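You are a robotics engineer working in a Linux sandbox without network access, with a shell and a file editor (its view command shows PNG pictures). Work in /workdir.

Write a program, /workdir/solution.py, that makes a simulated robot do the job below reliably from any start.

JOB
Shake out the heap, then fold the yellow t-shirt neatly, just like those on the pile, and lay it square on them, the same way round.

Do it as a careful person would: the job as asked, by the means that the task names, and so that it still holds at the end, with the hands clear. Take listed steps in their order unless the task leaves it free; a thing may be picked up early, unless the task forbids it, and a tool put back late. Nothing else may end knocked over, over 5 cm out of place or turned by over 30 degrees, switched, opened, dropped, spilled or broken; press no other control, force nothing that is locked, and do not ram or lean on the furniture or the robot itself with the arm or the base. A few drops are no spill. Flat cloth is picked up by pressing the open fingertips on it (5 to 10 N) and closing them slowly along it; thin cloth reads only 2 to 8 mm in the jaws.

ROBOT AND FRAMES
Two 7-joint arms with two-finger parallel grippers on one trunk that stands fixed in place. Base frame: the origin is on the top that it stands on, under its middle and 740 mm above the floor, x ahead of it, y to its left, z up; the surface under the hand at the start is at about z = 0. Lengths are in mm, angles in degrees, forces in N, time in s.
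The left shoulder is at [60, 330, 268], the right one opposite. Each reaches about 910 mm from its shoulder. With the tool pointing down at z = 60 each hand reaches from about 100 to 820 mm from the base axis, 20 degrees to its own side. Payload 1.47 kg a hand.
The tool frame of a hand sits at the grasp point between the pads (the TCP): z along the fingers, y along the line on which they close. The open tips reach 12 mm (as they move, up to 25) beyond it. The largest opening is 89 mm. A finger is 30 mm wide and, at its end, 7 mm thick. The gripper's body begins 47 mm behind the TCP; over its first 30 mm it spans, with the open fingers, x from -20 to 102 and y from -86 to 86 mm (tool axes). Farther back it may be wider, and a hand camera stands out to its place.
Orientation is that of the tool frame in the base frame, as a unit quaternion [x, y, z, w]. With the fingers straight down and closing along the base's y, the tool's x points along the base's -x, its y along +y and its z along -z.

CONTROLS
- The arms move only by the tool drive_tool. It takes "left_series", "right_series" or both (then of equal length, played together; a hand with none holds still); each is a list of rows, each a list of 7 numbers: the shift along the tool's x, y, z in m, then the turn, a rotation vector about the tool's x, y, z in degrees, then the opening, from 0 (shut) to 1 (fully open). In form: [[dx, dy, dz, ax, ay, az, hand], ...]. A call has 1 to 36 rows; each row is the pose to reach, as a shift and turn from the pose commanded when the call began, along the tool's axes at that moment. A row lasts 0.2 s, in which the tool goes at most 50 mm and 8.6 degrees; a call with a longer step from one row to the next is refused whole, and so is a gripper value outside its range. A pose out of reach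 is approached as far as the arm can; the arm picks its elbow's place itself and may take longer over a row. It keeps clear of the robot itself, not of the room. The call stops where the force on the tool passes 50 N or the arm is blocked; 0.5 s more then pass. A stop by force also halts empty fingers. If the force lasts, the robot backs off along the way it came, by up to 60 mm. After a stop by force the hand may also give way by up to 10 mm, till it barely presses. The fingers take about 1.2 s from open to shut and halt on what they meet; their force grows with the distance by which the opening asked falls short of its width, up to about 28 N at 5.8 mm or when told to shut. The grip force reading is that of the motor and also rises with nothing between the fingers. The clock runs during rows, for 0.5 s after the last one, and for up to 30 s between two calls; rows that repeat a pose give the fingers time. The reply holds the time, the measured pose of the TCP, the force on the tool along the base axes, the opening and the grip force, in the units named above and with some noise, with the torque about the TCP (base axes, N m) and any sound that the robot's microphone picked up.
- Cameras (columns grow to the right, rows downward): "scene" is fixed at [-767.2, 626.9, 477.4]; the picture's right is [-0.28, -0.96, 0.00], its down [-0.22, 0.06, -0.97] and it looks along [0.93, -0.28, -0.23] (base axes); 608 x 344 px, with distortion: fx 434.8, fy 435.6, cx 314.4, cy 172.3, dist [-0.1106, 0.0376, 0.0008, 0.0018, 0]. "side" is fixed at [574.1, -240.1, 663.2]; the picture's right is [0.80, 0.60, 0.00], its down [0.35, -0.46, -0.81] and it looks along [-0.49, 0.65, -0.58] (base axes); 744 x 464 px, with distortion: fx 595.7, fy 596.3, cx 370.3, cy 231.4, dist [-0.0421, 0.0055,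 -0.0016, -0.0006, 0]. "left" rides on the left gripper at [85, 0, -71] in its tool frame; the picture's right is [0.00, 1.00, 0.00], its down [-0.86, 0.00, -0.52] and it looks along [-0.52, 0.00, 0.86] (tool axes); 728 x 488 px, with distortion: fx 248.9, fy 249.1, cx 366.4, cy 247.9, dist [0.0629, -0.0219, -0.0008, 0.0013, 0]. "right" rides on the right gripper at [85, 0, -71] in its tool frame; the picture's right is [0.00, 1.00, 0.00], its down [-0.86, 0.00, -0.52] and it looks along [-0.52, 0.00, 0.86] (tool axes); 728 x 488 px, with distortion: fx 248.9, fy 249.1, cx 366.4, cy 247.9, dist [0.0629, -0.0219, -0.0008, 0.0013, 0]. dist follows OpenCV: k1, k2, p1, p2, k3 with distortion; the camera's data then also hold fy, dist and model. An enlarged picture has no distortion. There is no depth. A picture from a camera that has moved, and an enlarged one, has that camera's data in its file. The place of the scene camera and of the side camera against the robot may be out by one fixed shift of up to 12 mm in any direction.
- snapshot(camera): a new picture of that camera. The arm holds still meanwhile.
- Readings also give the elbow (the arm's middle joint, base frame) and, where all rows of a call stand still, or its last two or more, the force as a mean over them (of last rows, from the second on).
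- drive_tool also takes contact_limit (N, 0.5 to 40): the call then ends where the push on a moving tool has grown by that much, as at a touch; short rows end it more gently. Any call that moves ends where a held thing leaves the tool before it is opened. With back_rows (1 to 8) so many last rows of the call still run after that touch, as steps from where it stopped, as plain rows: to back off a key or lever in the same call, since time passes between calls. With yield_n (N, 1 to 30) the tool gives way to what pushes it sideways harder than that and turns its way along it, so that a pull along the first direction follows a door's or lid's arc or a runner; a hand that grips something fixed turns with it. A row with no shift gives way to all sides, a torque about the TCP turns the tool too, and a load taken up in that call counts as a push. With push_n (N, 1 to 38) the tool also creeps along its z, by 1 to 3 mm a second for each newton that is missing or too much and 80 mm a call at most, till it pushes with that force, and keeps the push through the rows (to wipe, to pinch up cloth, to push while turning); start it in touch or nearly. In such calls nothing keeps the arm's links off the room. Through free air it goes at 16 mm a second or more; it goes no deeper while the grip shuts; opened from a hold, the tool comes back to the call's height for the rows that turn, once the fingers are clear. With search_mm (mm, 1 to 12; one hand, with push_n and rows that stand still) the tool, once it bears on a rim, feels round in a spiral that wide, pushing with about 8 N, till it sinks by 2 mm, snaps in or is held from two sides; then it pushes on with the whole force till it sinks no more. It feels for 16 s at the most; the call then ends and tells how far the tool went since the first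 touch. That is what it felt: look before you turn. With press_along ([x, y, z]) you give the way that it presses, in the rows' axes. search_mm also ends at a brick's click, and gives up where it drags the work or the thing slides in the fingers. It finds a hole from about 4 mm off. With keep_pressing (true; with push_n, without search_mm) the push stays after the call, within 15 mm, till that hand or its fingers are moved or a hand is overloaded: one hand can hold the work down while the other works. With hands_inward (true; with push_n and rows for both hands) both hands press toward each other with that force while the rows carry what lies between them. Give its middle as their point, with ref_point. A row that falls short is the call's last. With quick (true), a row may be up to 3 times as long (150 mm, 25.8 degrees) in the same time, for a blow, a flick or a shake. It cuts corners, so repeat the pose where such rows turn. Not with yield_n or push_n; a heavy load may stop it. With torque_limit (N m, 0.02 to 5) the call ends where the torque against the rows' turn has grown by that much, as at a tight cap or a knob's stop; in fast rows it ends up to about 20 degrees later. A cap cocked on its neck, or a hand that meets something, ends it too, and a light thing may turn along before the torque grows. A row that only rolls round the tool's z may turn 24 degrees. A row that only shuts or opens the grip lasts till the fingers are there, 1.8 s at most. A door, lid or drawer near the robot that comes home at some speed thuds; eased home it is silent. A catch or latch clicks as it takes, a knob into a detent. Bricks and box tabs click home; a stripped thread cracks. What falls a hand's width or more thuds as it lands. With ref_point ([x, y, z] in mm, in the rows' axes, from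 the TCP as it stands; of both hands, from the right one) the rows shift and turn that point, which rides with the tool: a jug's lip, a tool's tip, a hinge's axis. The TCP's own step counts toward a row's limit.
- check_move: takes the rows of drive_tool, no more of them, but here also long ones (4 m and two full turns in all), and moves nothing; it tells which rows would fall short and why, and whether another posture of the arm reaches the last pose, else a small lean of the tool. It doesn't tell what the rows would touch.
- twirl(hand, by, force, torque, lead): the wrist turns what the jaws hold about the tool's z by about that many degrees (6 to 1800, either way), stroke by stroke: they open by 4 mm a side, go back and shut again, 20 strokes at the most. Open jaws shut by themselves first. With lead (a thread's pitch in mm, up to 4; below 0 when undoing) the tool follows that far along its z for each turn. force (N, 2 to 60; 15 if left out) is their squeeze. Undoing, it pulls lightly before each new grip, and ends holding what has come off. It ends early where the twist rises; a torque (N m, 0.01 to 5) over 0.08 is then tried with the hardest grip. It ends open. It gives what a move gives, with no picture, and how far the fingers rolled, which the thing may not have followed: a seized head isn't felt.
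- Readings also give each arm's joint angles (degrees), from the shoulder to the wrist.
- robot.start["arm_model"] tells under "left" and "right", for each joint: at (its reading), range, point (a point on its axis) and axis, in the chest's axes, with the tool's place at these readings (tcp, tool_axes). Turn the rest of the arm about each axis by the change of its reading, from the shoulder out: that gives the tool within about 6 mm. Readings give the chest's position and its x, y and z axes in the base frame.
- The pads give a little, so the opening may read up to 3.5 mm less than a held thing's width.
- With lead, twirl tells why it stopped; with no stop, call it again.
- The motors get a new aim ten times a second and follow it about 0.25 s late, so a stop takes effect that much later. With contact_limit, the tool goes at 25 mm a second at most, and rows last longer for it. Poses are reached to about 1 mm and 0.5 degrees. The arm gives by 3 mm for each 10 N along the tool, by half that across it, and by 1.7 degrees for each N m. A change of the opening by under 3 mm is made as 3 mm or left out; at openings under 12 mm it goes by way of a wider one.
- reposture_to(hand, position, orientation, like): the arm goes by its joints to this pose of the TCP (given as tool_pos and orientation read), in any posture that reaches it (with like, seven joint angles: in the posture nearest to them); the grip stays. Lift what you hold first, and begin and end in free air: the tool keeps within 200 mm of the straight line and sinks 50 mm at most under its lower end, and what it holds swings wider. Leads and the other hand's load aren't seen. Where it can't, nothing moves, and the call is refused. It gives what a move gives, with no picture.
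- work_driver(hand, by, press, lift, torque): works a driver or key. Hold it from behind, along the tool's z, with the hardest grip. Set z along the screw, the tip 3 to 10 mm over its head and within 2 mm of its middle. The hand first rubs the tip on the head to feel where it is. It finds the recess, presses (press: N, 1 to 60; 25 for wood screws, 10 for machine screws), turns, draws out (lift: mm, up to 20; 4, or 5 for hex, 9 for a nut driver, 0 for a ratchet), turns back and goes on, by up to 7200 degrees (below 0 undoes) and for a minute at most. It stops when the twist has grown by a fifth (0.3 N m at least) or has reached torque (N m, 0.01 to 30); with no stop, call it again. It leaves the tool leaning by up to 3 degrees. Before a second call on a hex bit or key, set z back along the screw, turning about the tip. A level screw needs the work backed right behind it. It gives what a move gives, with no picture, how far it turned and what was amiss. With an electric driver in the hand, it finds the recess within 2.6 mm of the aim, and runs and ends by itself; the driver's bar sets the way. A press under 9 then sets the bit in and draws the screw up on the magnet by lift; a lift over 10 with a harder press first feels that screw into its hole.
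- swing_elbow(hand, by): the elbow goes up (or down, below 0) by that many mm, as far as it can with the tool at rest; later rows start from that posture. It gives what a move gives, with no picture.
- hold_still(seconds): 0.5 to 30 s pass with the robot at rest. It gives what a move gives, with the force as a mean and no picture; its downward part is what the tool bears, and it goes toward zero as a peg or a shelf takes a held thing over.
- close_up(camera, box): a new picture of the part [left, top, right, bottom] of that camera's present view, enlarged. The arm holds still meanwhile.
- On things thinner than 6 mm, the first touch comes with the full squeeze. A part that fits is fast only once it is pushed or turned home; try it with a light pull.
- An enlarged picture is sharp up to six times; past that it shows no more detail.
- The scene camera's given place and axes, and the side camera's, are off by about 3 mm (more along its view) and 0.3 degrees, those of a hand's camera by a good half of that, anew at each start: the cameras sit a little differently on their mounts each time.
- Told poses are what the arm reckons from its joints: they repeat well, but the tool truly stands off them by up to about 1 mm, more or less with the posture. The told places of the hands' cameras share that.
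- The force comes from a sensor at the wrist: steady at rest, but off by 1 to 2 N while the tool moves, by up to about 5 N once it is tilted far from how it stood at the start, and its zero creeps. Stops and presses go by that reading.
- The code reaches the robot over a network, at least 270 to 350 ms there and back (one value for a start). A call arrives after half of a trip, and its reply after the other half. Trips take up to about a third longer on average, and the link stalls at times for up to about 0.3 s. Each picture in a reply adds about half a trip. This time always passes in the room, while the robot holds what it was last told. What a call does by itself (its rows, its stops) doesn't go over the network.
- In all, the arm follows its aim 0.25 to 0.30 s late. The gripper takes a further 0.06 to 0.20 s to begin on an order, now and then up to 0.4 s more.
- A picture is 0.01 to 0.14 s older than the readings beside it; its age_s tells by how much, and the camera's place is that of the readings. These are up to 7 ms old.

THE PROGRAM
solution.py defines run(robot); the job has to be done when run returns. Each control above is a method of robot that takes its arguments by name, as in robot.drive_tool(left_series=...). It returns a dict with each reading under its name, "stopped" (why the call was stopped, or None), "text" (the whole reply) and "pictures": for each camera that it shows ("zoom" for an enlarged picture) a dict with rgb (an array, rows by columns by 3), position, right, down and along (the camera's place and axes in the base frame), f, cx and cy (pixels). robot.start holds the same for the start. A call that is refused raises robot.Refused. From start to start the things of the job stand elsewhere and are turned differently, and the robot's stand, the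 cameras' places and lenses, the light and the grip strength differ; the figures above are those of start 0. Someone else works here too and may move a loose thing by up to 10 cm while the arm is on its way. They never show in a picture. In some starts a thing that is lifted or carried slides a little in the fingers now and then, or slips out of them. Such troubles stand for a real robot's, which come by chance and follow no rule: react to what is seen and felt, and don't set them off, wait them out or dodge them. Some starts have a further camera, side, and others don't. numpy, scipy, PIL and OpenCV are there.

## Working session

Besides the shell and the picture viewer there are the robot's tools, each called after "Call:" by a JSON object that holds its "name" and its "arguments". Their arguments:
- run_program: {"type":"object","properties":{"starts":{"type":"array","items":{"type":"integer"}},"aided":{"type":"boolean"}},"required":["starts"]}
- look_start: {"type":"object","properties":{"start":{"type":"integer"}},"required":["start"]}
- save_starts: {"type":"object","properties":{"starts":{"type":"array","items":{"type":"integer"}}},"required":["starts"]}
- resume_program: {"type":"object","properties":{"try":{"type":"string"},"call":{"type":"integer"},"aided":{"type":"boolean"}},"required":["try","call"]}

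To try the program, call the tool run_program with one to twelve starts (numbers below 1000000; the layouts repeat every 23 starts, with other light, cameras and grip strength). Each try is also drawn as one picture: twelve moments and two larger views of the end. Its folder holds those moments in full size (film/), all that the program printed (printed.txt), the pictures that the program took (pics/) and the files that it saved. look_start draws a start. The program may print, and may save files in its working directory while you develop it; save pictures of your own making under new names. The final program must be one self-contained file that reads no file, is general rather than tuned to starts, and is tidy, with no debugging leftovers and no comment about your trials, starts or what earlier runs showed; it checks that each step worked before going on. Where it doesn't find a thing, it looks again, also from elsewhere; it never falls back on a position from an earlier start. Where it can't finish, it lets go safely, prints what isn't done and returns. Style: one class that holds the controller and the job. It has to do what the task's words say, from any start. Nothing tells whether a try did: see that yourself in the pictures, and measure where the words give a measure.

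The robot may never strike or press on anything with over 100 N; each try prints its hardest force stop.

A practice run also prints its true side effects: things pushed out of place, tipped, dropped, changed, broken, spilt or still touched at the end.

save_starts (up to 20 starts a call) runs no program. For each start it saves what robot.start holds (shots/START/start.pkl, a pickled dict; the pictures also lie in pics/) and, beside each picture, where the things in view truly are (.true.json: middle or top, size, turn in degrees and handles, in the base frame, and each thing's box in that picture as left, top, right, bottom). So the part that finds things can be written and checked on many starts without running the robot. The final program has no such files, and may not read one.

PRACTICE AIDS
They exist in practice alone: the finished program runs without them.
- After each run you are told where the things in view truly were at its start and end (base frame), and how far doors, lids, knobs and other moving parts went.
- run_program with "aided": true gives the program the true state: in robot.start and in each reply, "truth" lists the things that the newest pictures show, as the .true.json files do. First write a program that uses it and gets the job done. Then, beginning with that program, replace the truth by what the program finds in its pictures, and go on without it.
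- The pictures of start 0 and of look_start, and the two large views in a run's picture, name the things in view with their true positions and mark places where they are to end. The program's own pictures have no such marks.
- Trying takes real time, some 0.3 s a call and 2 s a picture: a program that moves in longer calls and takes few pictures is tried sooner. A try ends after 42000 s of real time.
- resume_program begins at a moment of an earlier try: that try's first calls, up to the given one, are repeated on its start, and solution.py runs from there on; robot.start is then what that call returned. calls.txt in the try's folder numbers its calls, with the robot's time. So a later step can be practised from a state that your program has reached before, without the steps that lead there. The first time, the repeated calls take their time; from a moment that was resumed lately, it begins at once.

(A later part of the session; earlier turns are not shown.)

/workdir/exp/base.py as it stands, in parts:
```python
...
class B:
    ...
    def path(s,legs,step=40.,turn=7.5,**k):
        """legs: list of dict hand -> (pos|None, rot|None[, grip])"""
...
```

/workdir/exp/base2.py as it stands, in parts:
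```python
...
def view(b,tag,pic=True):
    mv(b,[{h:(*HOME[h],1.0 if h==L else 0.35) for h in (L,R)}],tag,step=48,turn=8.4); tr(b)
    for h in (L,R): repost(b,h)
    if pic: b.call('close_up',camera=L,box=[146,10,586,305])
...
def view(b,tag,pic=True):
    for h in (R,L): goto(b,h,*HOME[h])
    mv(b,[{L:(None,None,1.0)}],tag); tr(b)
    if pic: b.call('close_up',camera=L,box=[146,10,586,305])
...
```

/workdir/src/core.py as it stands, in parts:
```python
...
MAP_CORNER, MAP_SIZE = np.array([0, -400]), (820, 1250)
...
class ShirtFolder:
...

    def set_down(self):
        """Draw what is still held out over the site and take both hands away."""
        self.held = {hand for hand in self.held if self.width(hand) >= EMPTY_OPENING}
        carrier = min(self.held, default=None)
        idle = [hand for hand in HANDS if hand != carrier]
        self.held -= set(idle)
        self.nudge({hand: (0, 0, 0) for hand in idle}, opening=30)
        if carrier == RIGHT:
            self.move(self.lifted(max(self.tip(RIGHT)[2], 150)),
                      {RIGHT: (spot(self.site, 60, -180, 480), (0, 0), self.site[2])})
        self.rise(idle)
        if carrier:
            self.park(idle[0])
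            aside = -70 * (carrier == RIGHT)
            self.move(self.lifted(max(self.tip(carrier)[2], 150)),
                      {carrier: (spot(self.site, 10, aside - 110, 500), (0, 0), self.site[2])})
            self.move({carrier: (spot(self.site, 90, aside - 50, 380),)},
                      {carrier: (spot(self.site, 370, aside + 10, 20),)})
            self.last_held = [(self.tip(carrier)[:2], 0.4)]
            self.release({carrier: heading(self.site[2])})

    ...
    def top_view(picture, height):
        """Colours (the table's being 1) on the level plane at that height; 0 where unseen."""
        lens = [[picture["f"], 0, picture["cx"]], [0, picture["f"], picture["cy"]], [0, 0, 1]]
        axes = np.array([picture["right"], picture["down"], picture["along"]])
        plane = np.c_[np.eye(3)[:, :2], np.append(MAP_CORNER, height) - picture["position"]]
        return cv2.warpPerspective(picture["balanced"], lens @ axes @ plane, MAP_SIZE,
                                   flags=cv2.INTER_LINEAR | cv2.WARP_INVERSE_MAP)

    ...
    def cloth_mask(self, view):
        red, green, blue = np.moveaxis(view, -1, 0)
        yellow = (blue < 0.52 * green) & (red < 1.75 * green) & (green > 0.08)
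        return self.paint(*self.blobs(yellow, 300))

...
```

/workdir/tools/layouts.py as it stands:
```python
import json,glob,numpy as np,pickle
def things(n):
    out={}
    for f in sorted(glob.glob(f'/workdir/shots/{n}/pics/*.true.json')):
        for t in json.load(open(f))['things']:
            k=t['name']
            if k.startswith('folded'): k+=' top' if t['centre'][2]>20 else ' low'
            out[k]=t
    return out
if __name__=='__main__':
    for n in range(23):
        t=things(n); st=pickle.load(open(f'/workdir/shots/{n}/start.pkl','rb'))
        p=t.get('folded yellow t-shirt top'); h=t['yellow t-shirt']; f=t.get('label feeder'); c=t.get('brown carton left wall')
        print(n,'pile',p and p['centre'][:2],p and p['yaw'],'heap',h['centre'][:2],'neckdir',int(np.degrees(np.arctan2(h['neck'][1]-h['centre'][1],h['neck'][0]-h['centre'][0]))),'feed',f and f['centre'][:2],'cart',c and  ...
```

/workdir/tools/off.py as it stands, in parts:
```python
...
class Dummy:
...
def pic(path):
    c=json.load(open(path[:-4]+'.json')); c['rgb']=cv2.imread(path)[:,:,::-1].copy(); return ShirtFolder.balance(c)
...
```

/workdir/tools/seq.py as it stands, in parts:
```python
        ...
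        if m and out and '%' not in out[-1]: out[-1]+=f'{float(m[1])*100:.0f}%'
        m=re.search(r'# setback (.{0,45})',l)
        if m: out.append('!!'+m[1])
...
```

```bash
cd /workdir; cat tools/story.py; cat tools/replay.py; cat tools/fake.py; cat tools/elb.py; cat tools/ed.py; python3 tools/story.py 045 8,17,22 190 10
```

```text
import sys,re,cv2,numpy as np
# story.py run s1,s2 width cols [first last]: every look with the action that followed
run=sys.argv[1]; w=int(sys.argv[3]); cols=int(sys.argv[4]); a,b=(int(sys.argv[5]),int(sys.argv[6])) if len(sys.argv)>5 else (0,99); rows=[]
for s in sys.argv[2].split(','):
    d=f'/workdir/runs/{run}_start{s}/'; items=[]
    for l in open(d+'log.txt'):
        m=re.search(r'# look (v\d+_look)',l)
        if m: items.append([m[1],'','',''])
        m=re.search(r'# >> (\w+)',l)
        if m and items and not items[-1][1]: items[-1][1]=m[1].replace('shake_','').replace('by_','')
        m=re.search(r'hem odds odds=(\S+)',l)
        if m: items[-1][2]='o'+m[1]
        m=re.search(r'# flat .*crease=\S+ (.*)',l)
        if m:
            k,v=max((x.split('=') for x in m[1].split()),key=lambda x:float(x[1])); items[-1][3]=f'{k}{v}' if float(v)<3 else ''
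    ims=[]
    for t,act,odds,flaw in items[a:b]:
        if act in('pat','stack') and len(sys.argv)<8: continue
        im=cv2.resize(cv2.imread(d+t+'.jpg')[10:610,70:670],(w,w),interpolation=cv2.INTER_AREA); im=cv2.convertScaleAbs(im,alpha=1.15)
        cv2.putText(im,f'{s}/{t[1:3]} {act} {odds}',(2,w-18),0,0.45,(0,0,200),1); cv2.putText(im,flaw,(2,w-4),0,0.45,(0,0,200),1); ims.append(im)
    while len(ims)%cols: ims.append(ims[0]*0)
    rows+=[np.hstack(ims[i:i+cols]) for i in range(0,len(ims),cols)]
cv2.imwrite('/workdir/viz/a.jpg',np.vstack(rows),[1,92])
import sys,re; sys.path.insert(0,'/workdir/tools')
from fake import *
def situation(path):
    """fake robot at a logged look"""
    n=int(re.search(r'start(\d+)',path)[1]); r=Fake(7); f=ShirtFolder(r); p=pickle.load(open(f'/workdir/runs/{path}_look.pkl','rb'))
    f.pile,f.site,f.obstacles,f.table_end,f.pile_print,f.last_held=p['pile'],p['site'],p['obst'],np.array([718,p['end'][1]]),p['pp'],p['held']
    f.find_shirt(f.balance(p),4); f.follow_pile=lambda *a,**k:None; f.find_dragged_hem=lambda *a:283; rec=[]
    def photo(x,y,box=None):
        f.park(RIGHT); f.travel({LEFT:f.goal(LEFT,(x-62,y,380),(12,0),0)}); return p
    f.photograph=photo
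    def hook(kind,like):
        f.state=r.st; S={h:f.spheres(h,*f.pose(h)) for h in HANDS}; row={'kind':kind}
        for h in HANDS:
            c,reach=S[h]; tip,rot=f.pose(h); z=rot.apply([0,0,1]); q=f.posture(h,tip,rot); g=f.room_gaps(c)[0]
            own=(length(c[0,FINGERS:HAND_PARTS,None]-c[0,None,-4:])-RADII[-4:]-RADII[FINGERS:HAND_PARTS,None]).min()
            row[h]=dict(tip=tip,lean=np.degrees(np.arccos(min(1,-z[2]))),to=bearing(z),room=g[:HAND_PARTS].min(),elbow=g[ELBOW],own=own,reach=reach[0],j2=q[1],j6=q[5],j7=abs(q[6]))
        d=length(S[LEFT][0][0][:,None]-S[RIGHT][0][0])-RADII-RADII[:,None]
        row['apart']=d.min(); row['hands']=d[:HAND_PARTS,:HAND_PARTS].min(); rec.append(row)
    r.hook=hook; photo(485,f.site[1]+40); rec.clear()
    return f,rec
def show(rec,step=1):
    for x in rec[::step]: print('  ',x['kind'],round(x['apart']),round(x['hands']),*(f"{fmt(x[h]['tip'])} {x[h]['lean']:.0f}>{x[h]['to']:.0f} rm{x[h]['room']:.0f} el{x[h]['elbow']:.0f} own{x[h]['own']:.0f} re{x[h]['reach']:.0f}" for h in HANDS))
def brief(rec):
    if not rec: return ''
    push=[x for x in rec if x['kind']=='push']; m=lambda h,k:min(x[h][k] for x in rec)
    return f"apart{min(x['apart'] for x in rec):4.0f} hands{min(x['hands'] for x in rec):4.0f} elbow{m(LEFT,'elbow'):4.0f} j2{m(LEFT,'j2'):4.0f} "+' | '.join(f"room{m(h,'room'):4.0f} own{m(h,'own'):4.0f} re{m(h,'reach'):4.0f}-{max(x[h]['reach'] for x in rec):3.0f} lean{max(x[h]['lean'] for x in rec):3.0f} p{push[0][h]['lean'] if push else -1:3.0f}" for h in HANDS)
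def strips():
    for d in sorted(glob.glob('/workdir/runs/04[25]_start*')):
        tag=None
        for l in open(d+'/log.txt'):
            m=re.search(r'# look (v\d+)',l)
            if m: tag=m[1]
            if '>> fold_in_half' in l: yield d.split('/')[-1]+'/'+tag
import sys,time; sys.path.insert(0,'/workdir/tools')
from off import *
from layouts import things
class Fake(Dummy):
    def __init__(s,n):
        super().__init__(n); s.st={k:v for k,v in s.start.items() if k!='pictures'}; s.time=0
    def reposture_to(s,hand,position,orientation,like):
        s.st=dict(s.st); s.st[hand+'_tool_pos']=position; s.st[hand+'_orientation']=orientation; s.st['stopped']=None; s.hook('repo',like); return s.st
    def hold_still(s,seconds): return s.st
    def swing_elbow(s,**k): return s.st
    def drive_tool(s,quick=False,**k):
        s.st=dict(s.st); s.st['stopped']=None
        st0=dict(s.st); n=len(k.get('left_series',k.get('right_series'))); assert n<=36
        for i in range(n):
            for h in HANDS:
                if h+'_series' not in k: continue
                row=np.array(k[h+'_series'][i]); prev=np.array(k[h+'_series'][i-1]) if i else np.zeros(7); m=3 if quick else 1
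                assert length(row[:3]-prev[:3])<=0.05*m and np.degrees((Rotation.from_rotvec(prev[3:6],degrees=True).inv()*Rotation.from_rotvec(row[3:6],degrees=True)).magnitude())<=8.6*m
                r=Rotation.from_quat(st0[h+'_orientation'])
                s.st[h+'_tool_pos']=(st0[h+'_tool_pos']+r.apply(row[:3]*1000)).tolist(); s.st[h+'_orientation']=(r*Rotation.from_rotvec(row[3:6],degrees=True)).as_quat().tolist(); s.st[h+'_gripper_width']=max(4,row[6]*89)
            s.time+=0.2; s.hook('push' if 'push_n' in k else 'row',None)
        s.time+=0.9
        return s.st
FLAT=[(0,52),(14,0),(0,-52),(35,-135),(70,-185),(160,-178),(150,-146),(415,-157),(415,157),(150,146),(160,178),(70,185),(35,135)]
def dense(P):
    P=np.array(P,float); return np.concatenate([np.linspace(a,b,int(length(a-b))+2) for a,b in zip(P,np.roll(P,-1,0))])
def setup(n):
    r=Fake(n); f=ShirtFolder(r); t=things(n); p=t['folded yellow t-shirt top']; fy=t['label feeder']['centre'][1]
    f.table_end=np.array([719,fy+645.]); f.pile=(np.array([*p['centre'][:2],p['yaw']+90]),np.array([108,90.]),36); f.pile_print=f.pile[0]
    f.obstacles=[(np.array([526,fy-20,0.]),np.array([60,80.]),78),(np.array([498,fy-20,0.]),np.array([60,58.]),78),(np.array([327,fy-260,0.]),np.array([97,170.]),8)]
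    f.site=f.choose_site(); f.follow_pile=lambda *a,**k:None; f.find_dragged_hem=lambda fr:250
    def photo(x,y,box=None):
        f.park(RIGHT); f.travel({LEFT:f.goal(LEFT,(x-62,y,380),(12,0),0)})
    f.photograph=photo
    return r,f,t
def shape(f,P,frame=None):
    f.outline=np.round(to_base(f.site if frame is None else frame,dense(P))).astype(np.int32); f.shirt=f.paint(f.outline)
def trial(n,only=None,verbose=False):
    r,f,t=setup(n); rec=[]
    def hook(kind,like):
        f.state=r.st; S={h:f.spheres(h,*f.pose(h)) for h in HANDS}; row={'kind':kind}
        for h in HANDS:
            c,reach=S[h]; tip,rot=f.pose(h); z=rot.apply([0,0,1]); q=f.posture(h,tip,rot)
            own=(length(c[0,FINGERS:HAND_PARTS,None]-c[0,None,-4:])-RADII[-4:]-RADII[FINGERS:HAND_PARTS,None]).min()
            row[h]=dict(tip=tip,lean=np.degrees(np.arccos(min(1,-z[2]))),to=bearing(z),side=np.degrees(np.arcsin(abs(rot.apply([0,1,0])[2]))),room=f.room_gaps(c).min(),own=own,reach=reach[0],j6=q[5],j7=abs(q[6]))
        row['apart']=(length(S[LEFT][0][0][:,None]-S[RIGHT][0][0])-RADII-RADII[:,None]).min(); rec.append(row)
    r.hook=hook; print(n,'site',fmt(f.site),'pile',fmt(f.pile[0]))
    hem=lambda u,w:{h:to_base(f.site,(u,SIDE[h]*w)) for h in HANDS}
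    c=np.array([*t['yellow t-shirt']['centre'][:2],0]); strip=[(0,52),(14,0),(0,-52),(20,-93),(415,-93),(415,93),(20,93)]
    pk=np.append(to_base(f.site,(230,0)),f.site[2])
    from types import SimpleNamespace as NS
    def pair(a,b):
        a,b=to_base(f.site,a),to_base(f.site,b); d=(a-b)/length(a-b)
        return {LEFT:NS(point=a,grip=np.append(a-20*d,0),chance=1),RIGHT:NS(point=b,grip=np.append(b+20*d,0),chance=1)}
    acts=[('heap',[(90,90),(-90,90),(-90,-90),(90,-90)],c,lambda:f.shake_heap(f.heap_middle())),('tip',FLAT,None,lambda:f.shake_by_corner(pair((380,20),(0,0))[LEFT])),('diag',FLAT,None,lambda:f.shake_by_pair(pair((440,55),(-20,-60)))),
     ('slv',FLAT,None,lambda:f.shake_by_pair(pair((10,170),(300,-20)))),('hemL',FLAT,None,lambda:f.shake_by_hem(pair((320,160),(10,160)))),('hemR',FLAT,None,lambda:f.shake_by_hem(pair((320,-160),(10,-160)))),('hemN',FLAT,None,lambda:f.shake_by_hem(pair((0,157),(0,-157)))),('hem',FLAT,None,lambda:f.shake_by_hem(pair((415,157),(415,-157)))),('turn',FLAT,None,lambda:f.turn_over(f.site,415)),
     ('right',FLAT,None,lambda:f.fold_side(f.site,415,-1,94)),('left',FLAT,None,lambda:f.fold_side(f.site,415,1,94)),('half',strip,None,lambda:f.fold_in_half(f.site,415,224)),
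     ('stack',[(112,94),(112,-94),(-112,-94),(-112,94)],pk,lambda:f.stack(pk,np.array([112,94.])))]
    for name,P,fr,act in acts:
        if only and name not in only: continue
        f.photograph(485,f.site[1]+40); rec.clear(); shape(f,P,fr); t0=time.time(); T=r.time; err=''
        try: act()
        except f.Setback as e: err='!!'+str(e); f.held.clear()
        if not rec: print(name,err); continue
        push=[x for x in rec if x['kind']=='push']
        print(f' {name:5} {r.time-T:2.0f}s cpu{time.time()-t0:.1f} apart{min(x["apart"] for x in rec):4.0f} '+' | '.join(f"room{min(x[h]['room'] for x in rec):4.0f} own{min(x[h]['own'] for x in rec):4.0f} reach{min(x[h]['reach'] for x in rec):4.0f}-{max(x[h]['reach'] for x in rec):3.0f} lean{max(x[h]['lean'] for x in rec):3.0f} j6{min(x[h]['j6'] for x in rec):4.0f} j7{max(x[h]['j7'] for x in rec):4.0f} p{push[0][h]['lean'] if push else -1:3.0f}/{push[0][h]['side'] if push else -1:2.0f}" for h in HANDS),err)
        if verbose:
            for x in rec: print('    ',x['kind'],round(x['apart']),*(f"{fmt(x[h]['tip'])} {x[h]['lean']:.0f}>{x[h]['to']:.0f} room{x[h]['room']:.0f} own{x[h]['own']:.0f} re{x[h]['reach']:.0f} j6 {x[h]['j6']:.0f}" for h in HANDS))
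if __name__=='__main__':
    ns=[int(a) for a in sys.argv[1].split(',')]
    for n in ns:
        if len(sys.argv)>2 and sys.argv[2]=='site': r,f,t=setup(n); print(n,fmt(f.site),fmt(f.pile[0]),end=' ; ')
        else: trial(n,sys.argv[2].split(',') if len(sys.argv)>2 and sys.argv[2]!='all' else None,len(sys.argv)>3)
import sys,re,glob; sys.path.insert(0,'/workdir/tools')
from off import *
from kin import Arm
A={h:Arm(h) for h in HANDS}; f=ShirtFolder(Dummy()); thr=float(sys.argv[2])
for d in sorted(glob.glob(f'/workdir/runs/{sys.argv[1]}_start*'),key=lambda d:int(d.split('start')[1])):
    L=open(d+'/log.txt').read().split('\n'); act=''; wall=None; out=[]
    for l in L:
        m=re.search(r'survey end=\[(\d+),(\d+)',l)
        if m: wall=int(m[2])
        m=re.search(r'# >> (\w+)',l)
        if m: act=m[1].replace('shake_','')
        m=re.search(r'^\[(\d+) .*w[\d.]+ (\[[-\d,]+\]) (\[[-\d,]+\]) (\w+)(.*)',l)
        if m and wall:
            q=np.radians(eval(m[2])); t,R,P,_=A[LEFT].fk(q); tip=t+R[:,2]*23
            c,reach=f.spheres(LEFT,tip,Rotation.from_matrix(R)); gap=wall-P[3][1]
            if gap<thr: out.append(f"  {m[1]} {act} {m[4][:3]} {fmt(tip)} t{np.degrees(np.arccos(-R[2,2])):.0f}>{bearing(R[:,2]):.0f} q{m[2]} gap{gap:.0f} model{wall-c[0,ELBOW,1]:.0f} x{P[3][0]:.0f}"+(' BLOCK' if 'blocked' in m[5] else ''))
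    print(d.split('start')[1],wall,len(out)); print('\n'.join(out[:int(sys.argv[3])]))
import re
def edit(pairs,path='/workdir/src/core.py'):
    s=open(path).read()
    for a,b in pairs:
        assert s.count(a)==1,(s.count(a),a)
        s=s.replace(a,b)
    open(path,'w').write(s)
def method(name,text,path='/workdir/src/core.py',after=None):
    s=open(path).read()
    pat=lambda n: re.search(r'^(    @staticmethod\n)?    def '+n+r'\(.*?(?=^    def |^    @static|^    # -----|^\S)',s,re.S|re.M)
    m=pat(name); text=text.strip('\n')+'\n\n' if text.strip() else ''
    if m:
        if s[m.end()]!=' ': text+='\n'
        s=s[:m.start()]+text+s[m.end():]
    else: m=pat(after); s=s[:m.end()]+text+s[m.end():]
    open(path,'w').write(s)
```

View /workdir/viz/a.jpg

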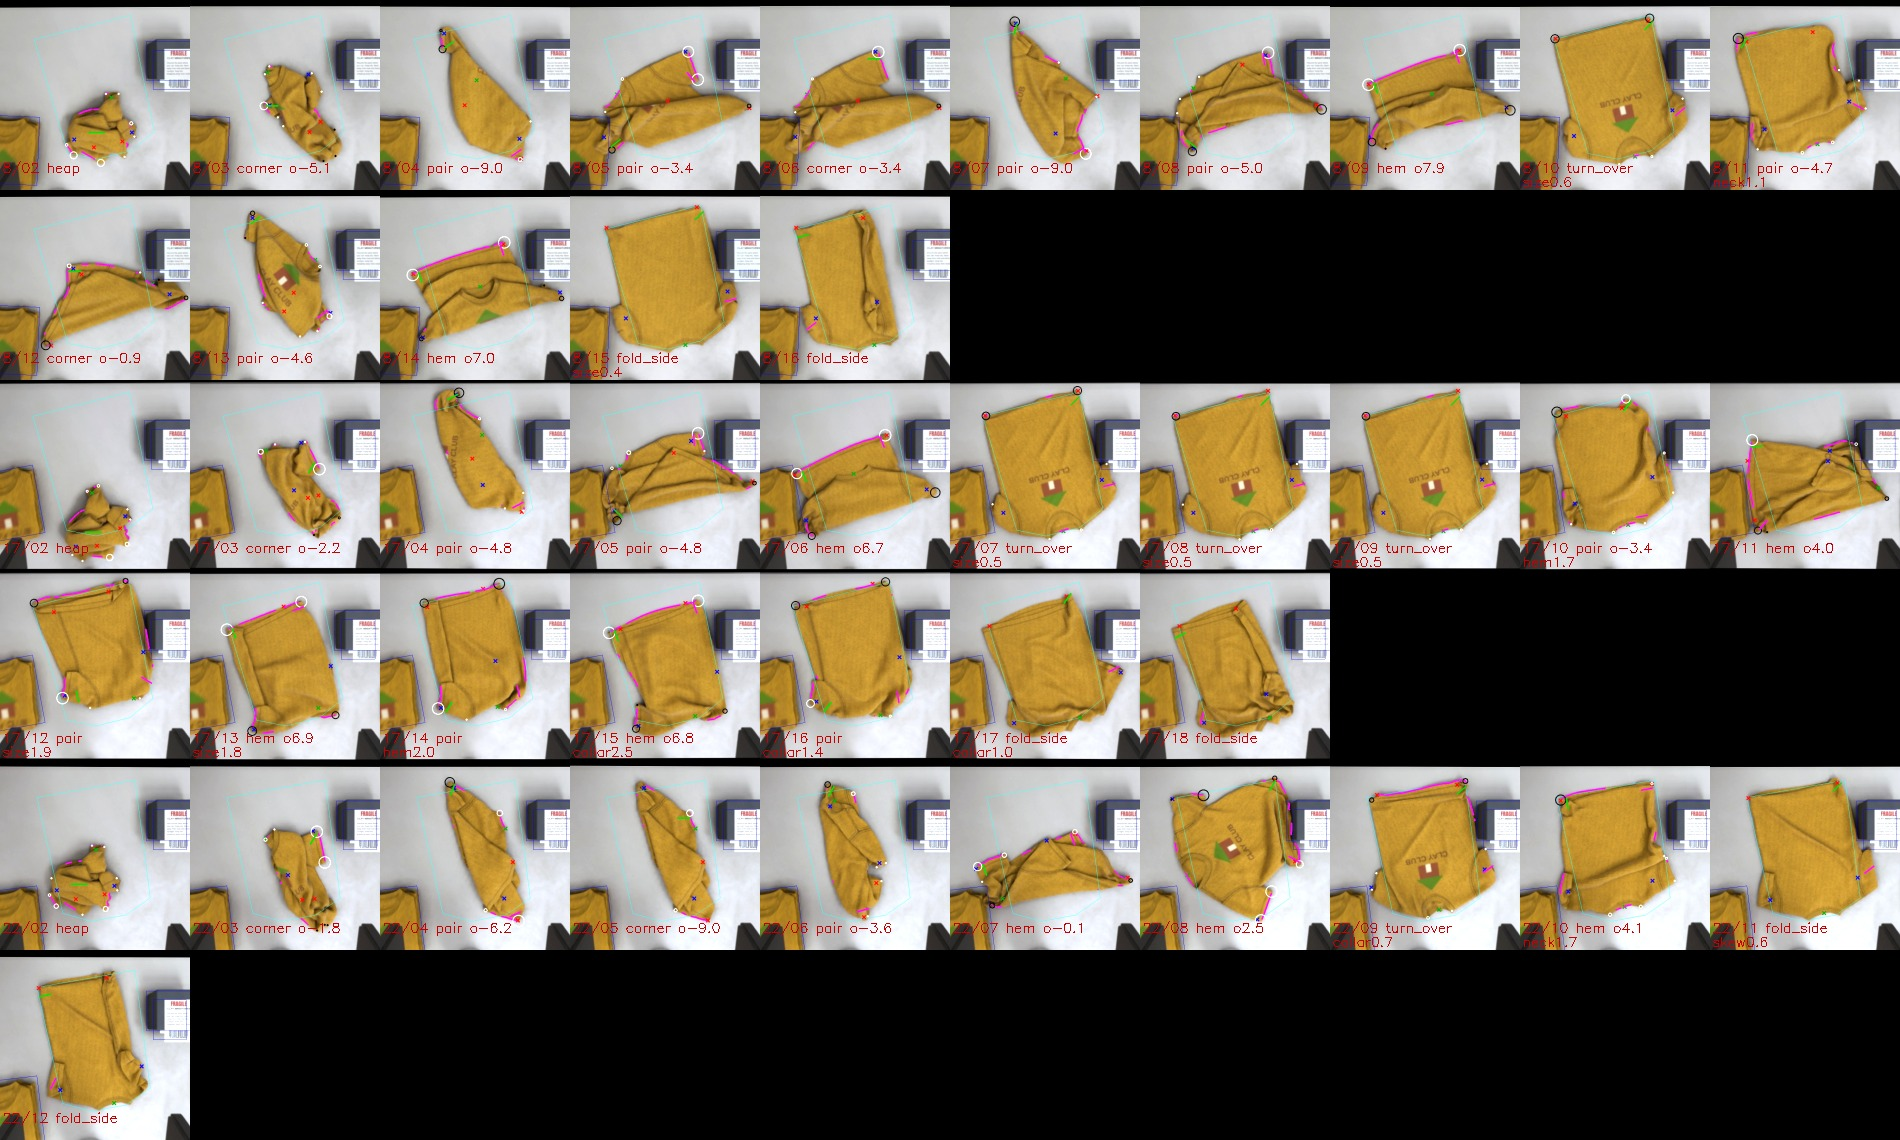

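```bash
cd /workdir; python3 tools/story.py 045 15,16,18,20,1,9 190 10; for d in runs/04[25]_start*; do echo -n "$(basename $d): "; grep -o '>> [a-z_]*\|# setback' $d/log.txt | sed 's/>> //; s/shake_by_//; s/shake_//; s/# setback/!/; s/set_down//; s/fold_side/S/;s/fold_in_half/H/' | tr '\n' ' '; echo; done
```

```text
042_start0: heap pair pair !  corner !  corner corner pair pair hem turn_over S !  hem pair S S pat H !  
042_start1: heap pair pair hem pair hem pair pair pair hem hem pair hem 
042_start10: heap corner pair pair hem pair !   pair pair hem !  pair pair hem 
042_start12: heap pair pair hem !  pair !    hem !  pair hem !  pair hem pair hem 
042_start14: heap corner pair pair pair hem turn_over hem hem corner corner pair 
042_start19: heap corner pair pair hem pair pair hem pair pair pair hem S !  
042_start2: heap corner pair !  pair hem pair hem S S pat H !  corner corner corner 
042_start3: heap pair !  pair !  pair pair hem S S pat H !  corner corner hem pair 
042_start4: heap corner corner pair pair pair hem S S pat H !  corner corner corner corner 
042_start5: heap corner pair pair pair hem turn_over hem pair !  corner corner corner pair 
042_start7: heap pair pair !  pair pair pair pair hem S S pat H !  corner pair 
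042_start9: heap corner pair pair hem S S pat H !  corner pair corner corner corner pair 
045_start1: heap hem pair hem S S pat H stack pat 
045_start11: heap corner pair pair hem turn_over pair corner pair corner pair corner pair pair hem turn_over hem pair S S pat H !  
045_start13: heap corner pair !  corner corner pair hem hem corner pair pair pair corner pair pair hem !  pair hem S S pat H stack pat 
045_start15: heap corner pair pair hem turn_over hem pair hem pair hem pair hem hem corner corner corner pair hem turn_over !  hem turn_over !  hem 
045_start16: heap corner pair hem hem corner pair hem turn_over S S pat H !  corner pair hem turn_over hem S S pat H stack pat 
045_start17: heap corner pair pair hem turn_over !  turn_over !  turn_over pair hem pair hem pair hem pair S S pat H !     
045_start18: heap pair !   hem hem pair pair pair pair !    !   hem S S !   corner corner corner corner pair hem !    !  
045_start20: heap corner pair pair hem !  pair hem turn_over S S pat H stack pat 
045_start21: heap corner pair pair hem hem pair pair corner pair pair corner pair pair hem S S pat H stack pat 
045_start22: heap corner pair !  corner pair hem hem turn_over hem S S pat H stack pat 
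045_start8: heap corner pair pair !  corner pair pair hem turn_over pair corner pair hem S S pat H !     
045_start9: heap corner corner !  pair pair !    !     
```

View /workdir/viz/a.jpg

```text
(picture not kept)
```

```bash
cd /workdir; cat tools/off.py; cat tools/kin.py; cat tools/coll.py; ls runs/045_start15/pics | head -5; cat runs/045_start15/pics/*_zoom.json | head -c 600; ls runs | tr '\n' ' '
```

```text
import sys,json,pickle,glob,numpy as np,cv2
sys.path[:0]=['/workdir/src','/workdir/tools']
from core import *
import core
class Dummy:
    class Refused(Exception): pass
    def __init__(s,n=7): s.start=pickle.load(open(f'/workdir/shots/{n}/start.pkl','rb'))
def pic(path):
    c=json.load(open(path[:-4]+'.json')); c['rgb']=cv2.imread(path)[:,:,::-1].copy(); return ShirtFolder.balance(c)
def fmt(v): return str(np.round(np.array(v,float)).astype(int).tolist()).replace(' ','')
def fromlook(path,cls=ShirtFolder,height=4):
    p=pickle.load(open(path,'rb')); f=cls(Dummy()); f.pile,f.site,f.obstacles,f.table_end,f.pile_print=p['pile'],p['site'],p['obst'],p['end'],p['pp']
    f.photograph=lambda *a,**k: f.balance(p); f.note=lambda w,**v: print('  ',w,{k:fmt(a) for k,a in v.items()}); f.picture=f.look(height); return f
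import numpy as np,pickle,sys
from scipy.spatial.transform import Rotation as Rot
sys.path.insert(0,'/workdir/exp')
from base import down
ST=pickle.load(open('/workdir/shots/7/start.pkl','rb'))
class Arm:
    def __init__(s,h,st=ST):
        m=st['arm_model'][h]; s.q0=np.radians(m['at']); s.lim=np.radians(m['range'])
        s.P=np.array(m['point'])+[0,0,268]; s.A=np.array(m['axis']); s.A/=np.linalg.norm(s.A,axis=1)[:,None]
        s.tcp=np.array(m['tcp'])+[0,0,268]; s.R0=Rot.from_matrix(np.array(m['tool_axes']).T).as_matrix()
    def fk(s,q):
        Rm=np.eye(3); t=np.zeros(3); P=[];A=[]
        for i in range(7):
            p=Rm@s.P[i]+t; a=Rm@s.A[i]; P.append(p);A.append(a)
            Ri=Rot.from_rotvec(a*(q[i]-s.q0[i])).as_matrix()
            Rm=Ri@Rm; t=Ri@(t-p)+p
        return Rm@s.tcp+t,Rm@s.R0,np.array(P),np.array(A)
    def ik(s,p,R,q,it=60):
        q=q.copy(); R=R.as_matrix()
        for _ in range(it):
            t,Rm,P,A=s.fk(q)
            e=np.r_[(p-t)/300,Rot.from_matrix(R@Rm.T).as_rotvec()]
            J=np.vstack([np.cross(A,t-P).T/300,A.T])
            Ji=J.T@np.linalg.inv(J@J.T+1e-3*np.eye(6))
            mid=s.lim.mean(1); half=(s.lim[:,1]-s.lim[:,0])/2
            g=-((q-mid)/half)**9*0.1-0.2*q*np.array([0,0,1,0,.5,0,0])
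            dq=Ji@e+(np.eye(7)-np.linalg.pinv(J)@J)@g
            q=np.clip(q+dq*min(1,0.3/np.abs(dq).max()),s.lim[:,0],s.lim[:,1])
        t,Rm,P,A=s.fk(q)
        return q,np.linalg.norm(p-t),np.degrees(Rot.from_matrix(R@Rm.T).magnitude()),P
    def solve(s,p,R,sg):
        best=None; p=np.array(p,float); hd=np.arctan2(p[1]-s.P[0][1],p[0]-60)*(-1 if sg>0 else 1)
        for q6 in (80,0,-50):
            for q7 in (0,):
                q=np.radians([0,0,0,100,0,q6,q7]); q[0]=hd
                r=s.ik(p,R,q,80); c=r[1]+r[2]+abs(r[0][2])+abs(r[0][4])
                if best is None or c<best[0]: best=(c,r)
        return best[1]
if __name__=='__main__':
    np.set_printoptions(precision=0,suppress=True,linewidth=200)
    for h in ['left','right']:
        a=Arm(h); print(h,a.fk(np.zeros(7))[2],a.fk(np.zeros(7))[0],a.fk(np.zeros(7))[1])
    a=Arm('left'); print(a.fk(np.radians([-70.0, -37.6, 39.5, 65.5, 39.4, 119.1, 174.2]))[0])
    a=Arm('right'); print(a.fk(np.radians([101.4, -115.8, -39.6, 143.6, -53.5, 93.5, -175.3]))[0])
import sys,re,glob; sys.path.insert(0,'/workdir/tools')
from kin import *
from off import *
A={h:Arm(h) for h in HANDS}; f=ShirtFolder(Dummy(7)); rec=[]
for p in sorted(sum([glob.glob(f'/workdir/runs/{r}_start*/log.txt') for r in sys.argv[1].split(',')],[])):
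    T=open(p).read(); m=re.search(r'survey end=\[(\d+),(\d+)\]',T)
    if not m: continue
    for l in T.split('\n'):
        q=re.findall(r'\[(-?\d+(?:,-?\d+){6})\]',l)
        if len(q)!=2: continue
        q=[np.array(x.split(','),float) for x in q]; w=[float(x) for x in re.findall(r' w([\d.]+)',l)]; S={};P={}
        for h,qq,ww in zip(HANDS,q,w):
            t,R,P[h],_=A[h].fk(np.radians(qq)); R=Rotation.from_matrix(R); f.opening[h]=ww; S[h]=f.spheres(h,t+R.apply([0,0,23]),R)[0][0]
        D=length(S[LEFT][:,None]-S[RIGHT])-RADII-RADII[:,None]; k=np.unravel_index(D.argmin(),D.shape)
        rec.append((p.split('/')[-2],l[1:l.index(' ')],int(m.group(2))-P[LEFT][3][1],int(m.group(2))-S[LEFT][16][1],D.min(),k,'outside' in l,'other arm' in l,q[0],P[LEFT][3]))
print('wall: true elbow gap, model gap')
for r in sorted(rec,key=lambda r:r[2])[:14]+[r for r in rec if r[6] and r[2]>110]: print(r[0],r[1],round(r[2]),round(r[3]),'HIT'*r[6],fmt(r[8]),fmt(r[9]))
print('arms')
for r in sorted(rec,key=lambda r:r[4])[:10]+[r for r in rec if r[7]]: print(r[0],r[1],round(r[4]),fmt(r[5]),'HIT'*r[7])
000_left.json
000_left.png
000_right.json
000_right.png
000_scene.json
{"position": [520.0, 249.4, 490.0], "right": [-0.0003, -1.0, -0.0019], "down": [-0.9443, -0.0004, 0.3292], "along": [-0.3292, 0.0019, -0.9443], "f": 283.4, "cx": 368.6, "cy": 344.3, "age_s": 0.031}{"position": [397.7, 209.7, 476.5], "right": [-0.002, -0.9962, 0.0872], "down": [-0.8736, 0.0442, 0.4846], "along": [-0.4867, -0.0751, -0.8704], "f": 382.5, "cx": 365.7, "cy": 359.8, "age_s": 0.028}{"position": [397.6, 107.3, 476.8], "right": [0.0015, -0.9963, -0.0863], "down": [-0.8743, -0.0432, 0.4836], "along": [-0.4854, 0.0748, -0.8711], "f": 382.5, "cx": 365.7, "cy": 359.8, "age_s": 0.048}{"posi003_start7 004_start7 004_start8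 005_start7 006_start7 007_start7 008_start7 009_start7 010_start7 011_start7 012_start7 013_start7 014_start7 015_start7 016_start7 017_start7 018_start7 019_start7 020_start7 021_start7 022_start7 023_start7 024_start7 025_start7 026_start10 026_start12 026_start2 027_start10 027_start12 027_start2 027_start3 028_start7 029_start0 029_start10 029_start12 029_start14 029_start17 029_start19 029_start2 029_start21 029_start3 029_start5 029_start6 029_start9 030_start6 031_start6 032_start6 033_start6 034_start6 035_start6 036_start6 037_start6 038_start6 039_start6 040_start6 041_start6 042_start0 042_start1 042_start10 042_start12 042_start14 042_start19 042_start2 042_start3 042_start4 042_start5 042_start7 042_start9 043_start0 043_start1 043_start10 043_start12 043_start14 043_start19 043_start2 043_start3 043_start4 043_start5 043_start7 043_start9 044_start6 045_start1 045_start11 045_start13 045_start15 045_start16 045_start17 045_start18 045_start20 045_start21 045_start22 045_start8 045_start9 
```

```bash
cd /workdir; cat > /tmp/p.py <<'E'
import sys; sys.path.insert(0,'/workdir/tools')
from off import *
from layouts import things
f=ShirtFolder(Dummy())
W=[]
for d in sorted(glob.glob('/workdir/runs/04[25]_start*')):
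    n=int(d.split('start')[1]); p=pic(sorted(glob.glob(d+'/pics/*zoom*.png'))[0]); view=f.top_view(p,0)
    ye=things(n)['label feeder']['centre'][1]+640
    seen=cv2.erode(((view[...,1]>0)&~f.cloth_mask(view)).astype(np.uint8),np.ones((15,15),np.uint8))
    grey=view.mean(axis=2)*seen; x0,y0=-MAP_CORNER
    im=np.full((170,900,3),255,np.uint8)
    for k,(band,off,near) in enumerate(zip((grey[y0+150:y0+480].T,grey[:,x0+350:x0+650]),(x0,y0),(600,480))):
        pr=np.array([np.median(l[l>0.1]) if (l>0.1).mean()>0.2 else 0 for l in band[off+near:]])
        P=np.c_[np.arange(len(pr))+k*300,165-pr*120].astype(np.int32); cv2.polylines(im,[P],False,(0,0,0),1)
        t=int((705 if k==0 else ye)-near+k*300); cv2.line(im,(t,0),(t,170),(0,0,255),1)
    cv2.putText(im,d.split('/')[-1],(5,160),0,0.5,(255,0,0),1); W.append(im[:,:660])
while len(W)%3: W.append(W[0]*0)
cv2.imwrite('/workdir/viz/a.jpg',np.vstack([np.hstack(W[i:i+3]) for i in range(0,len(W),3)]))
E
python3 /tmp/p.py
```

```text
(no output)
```

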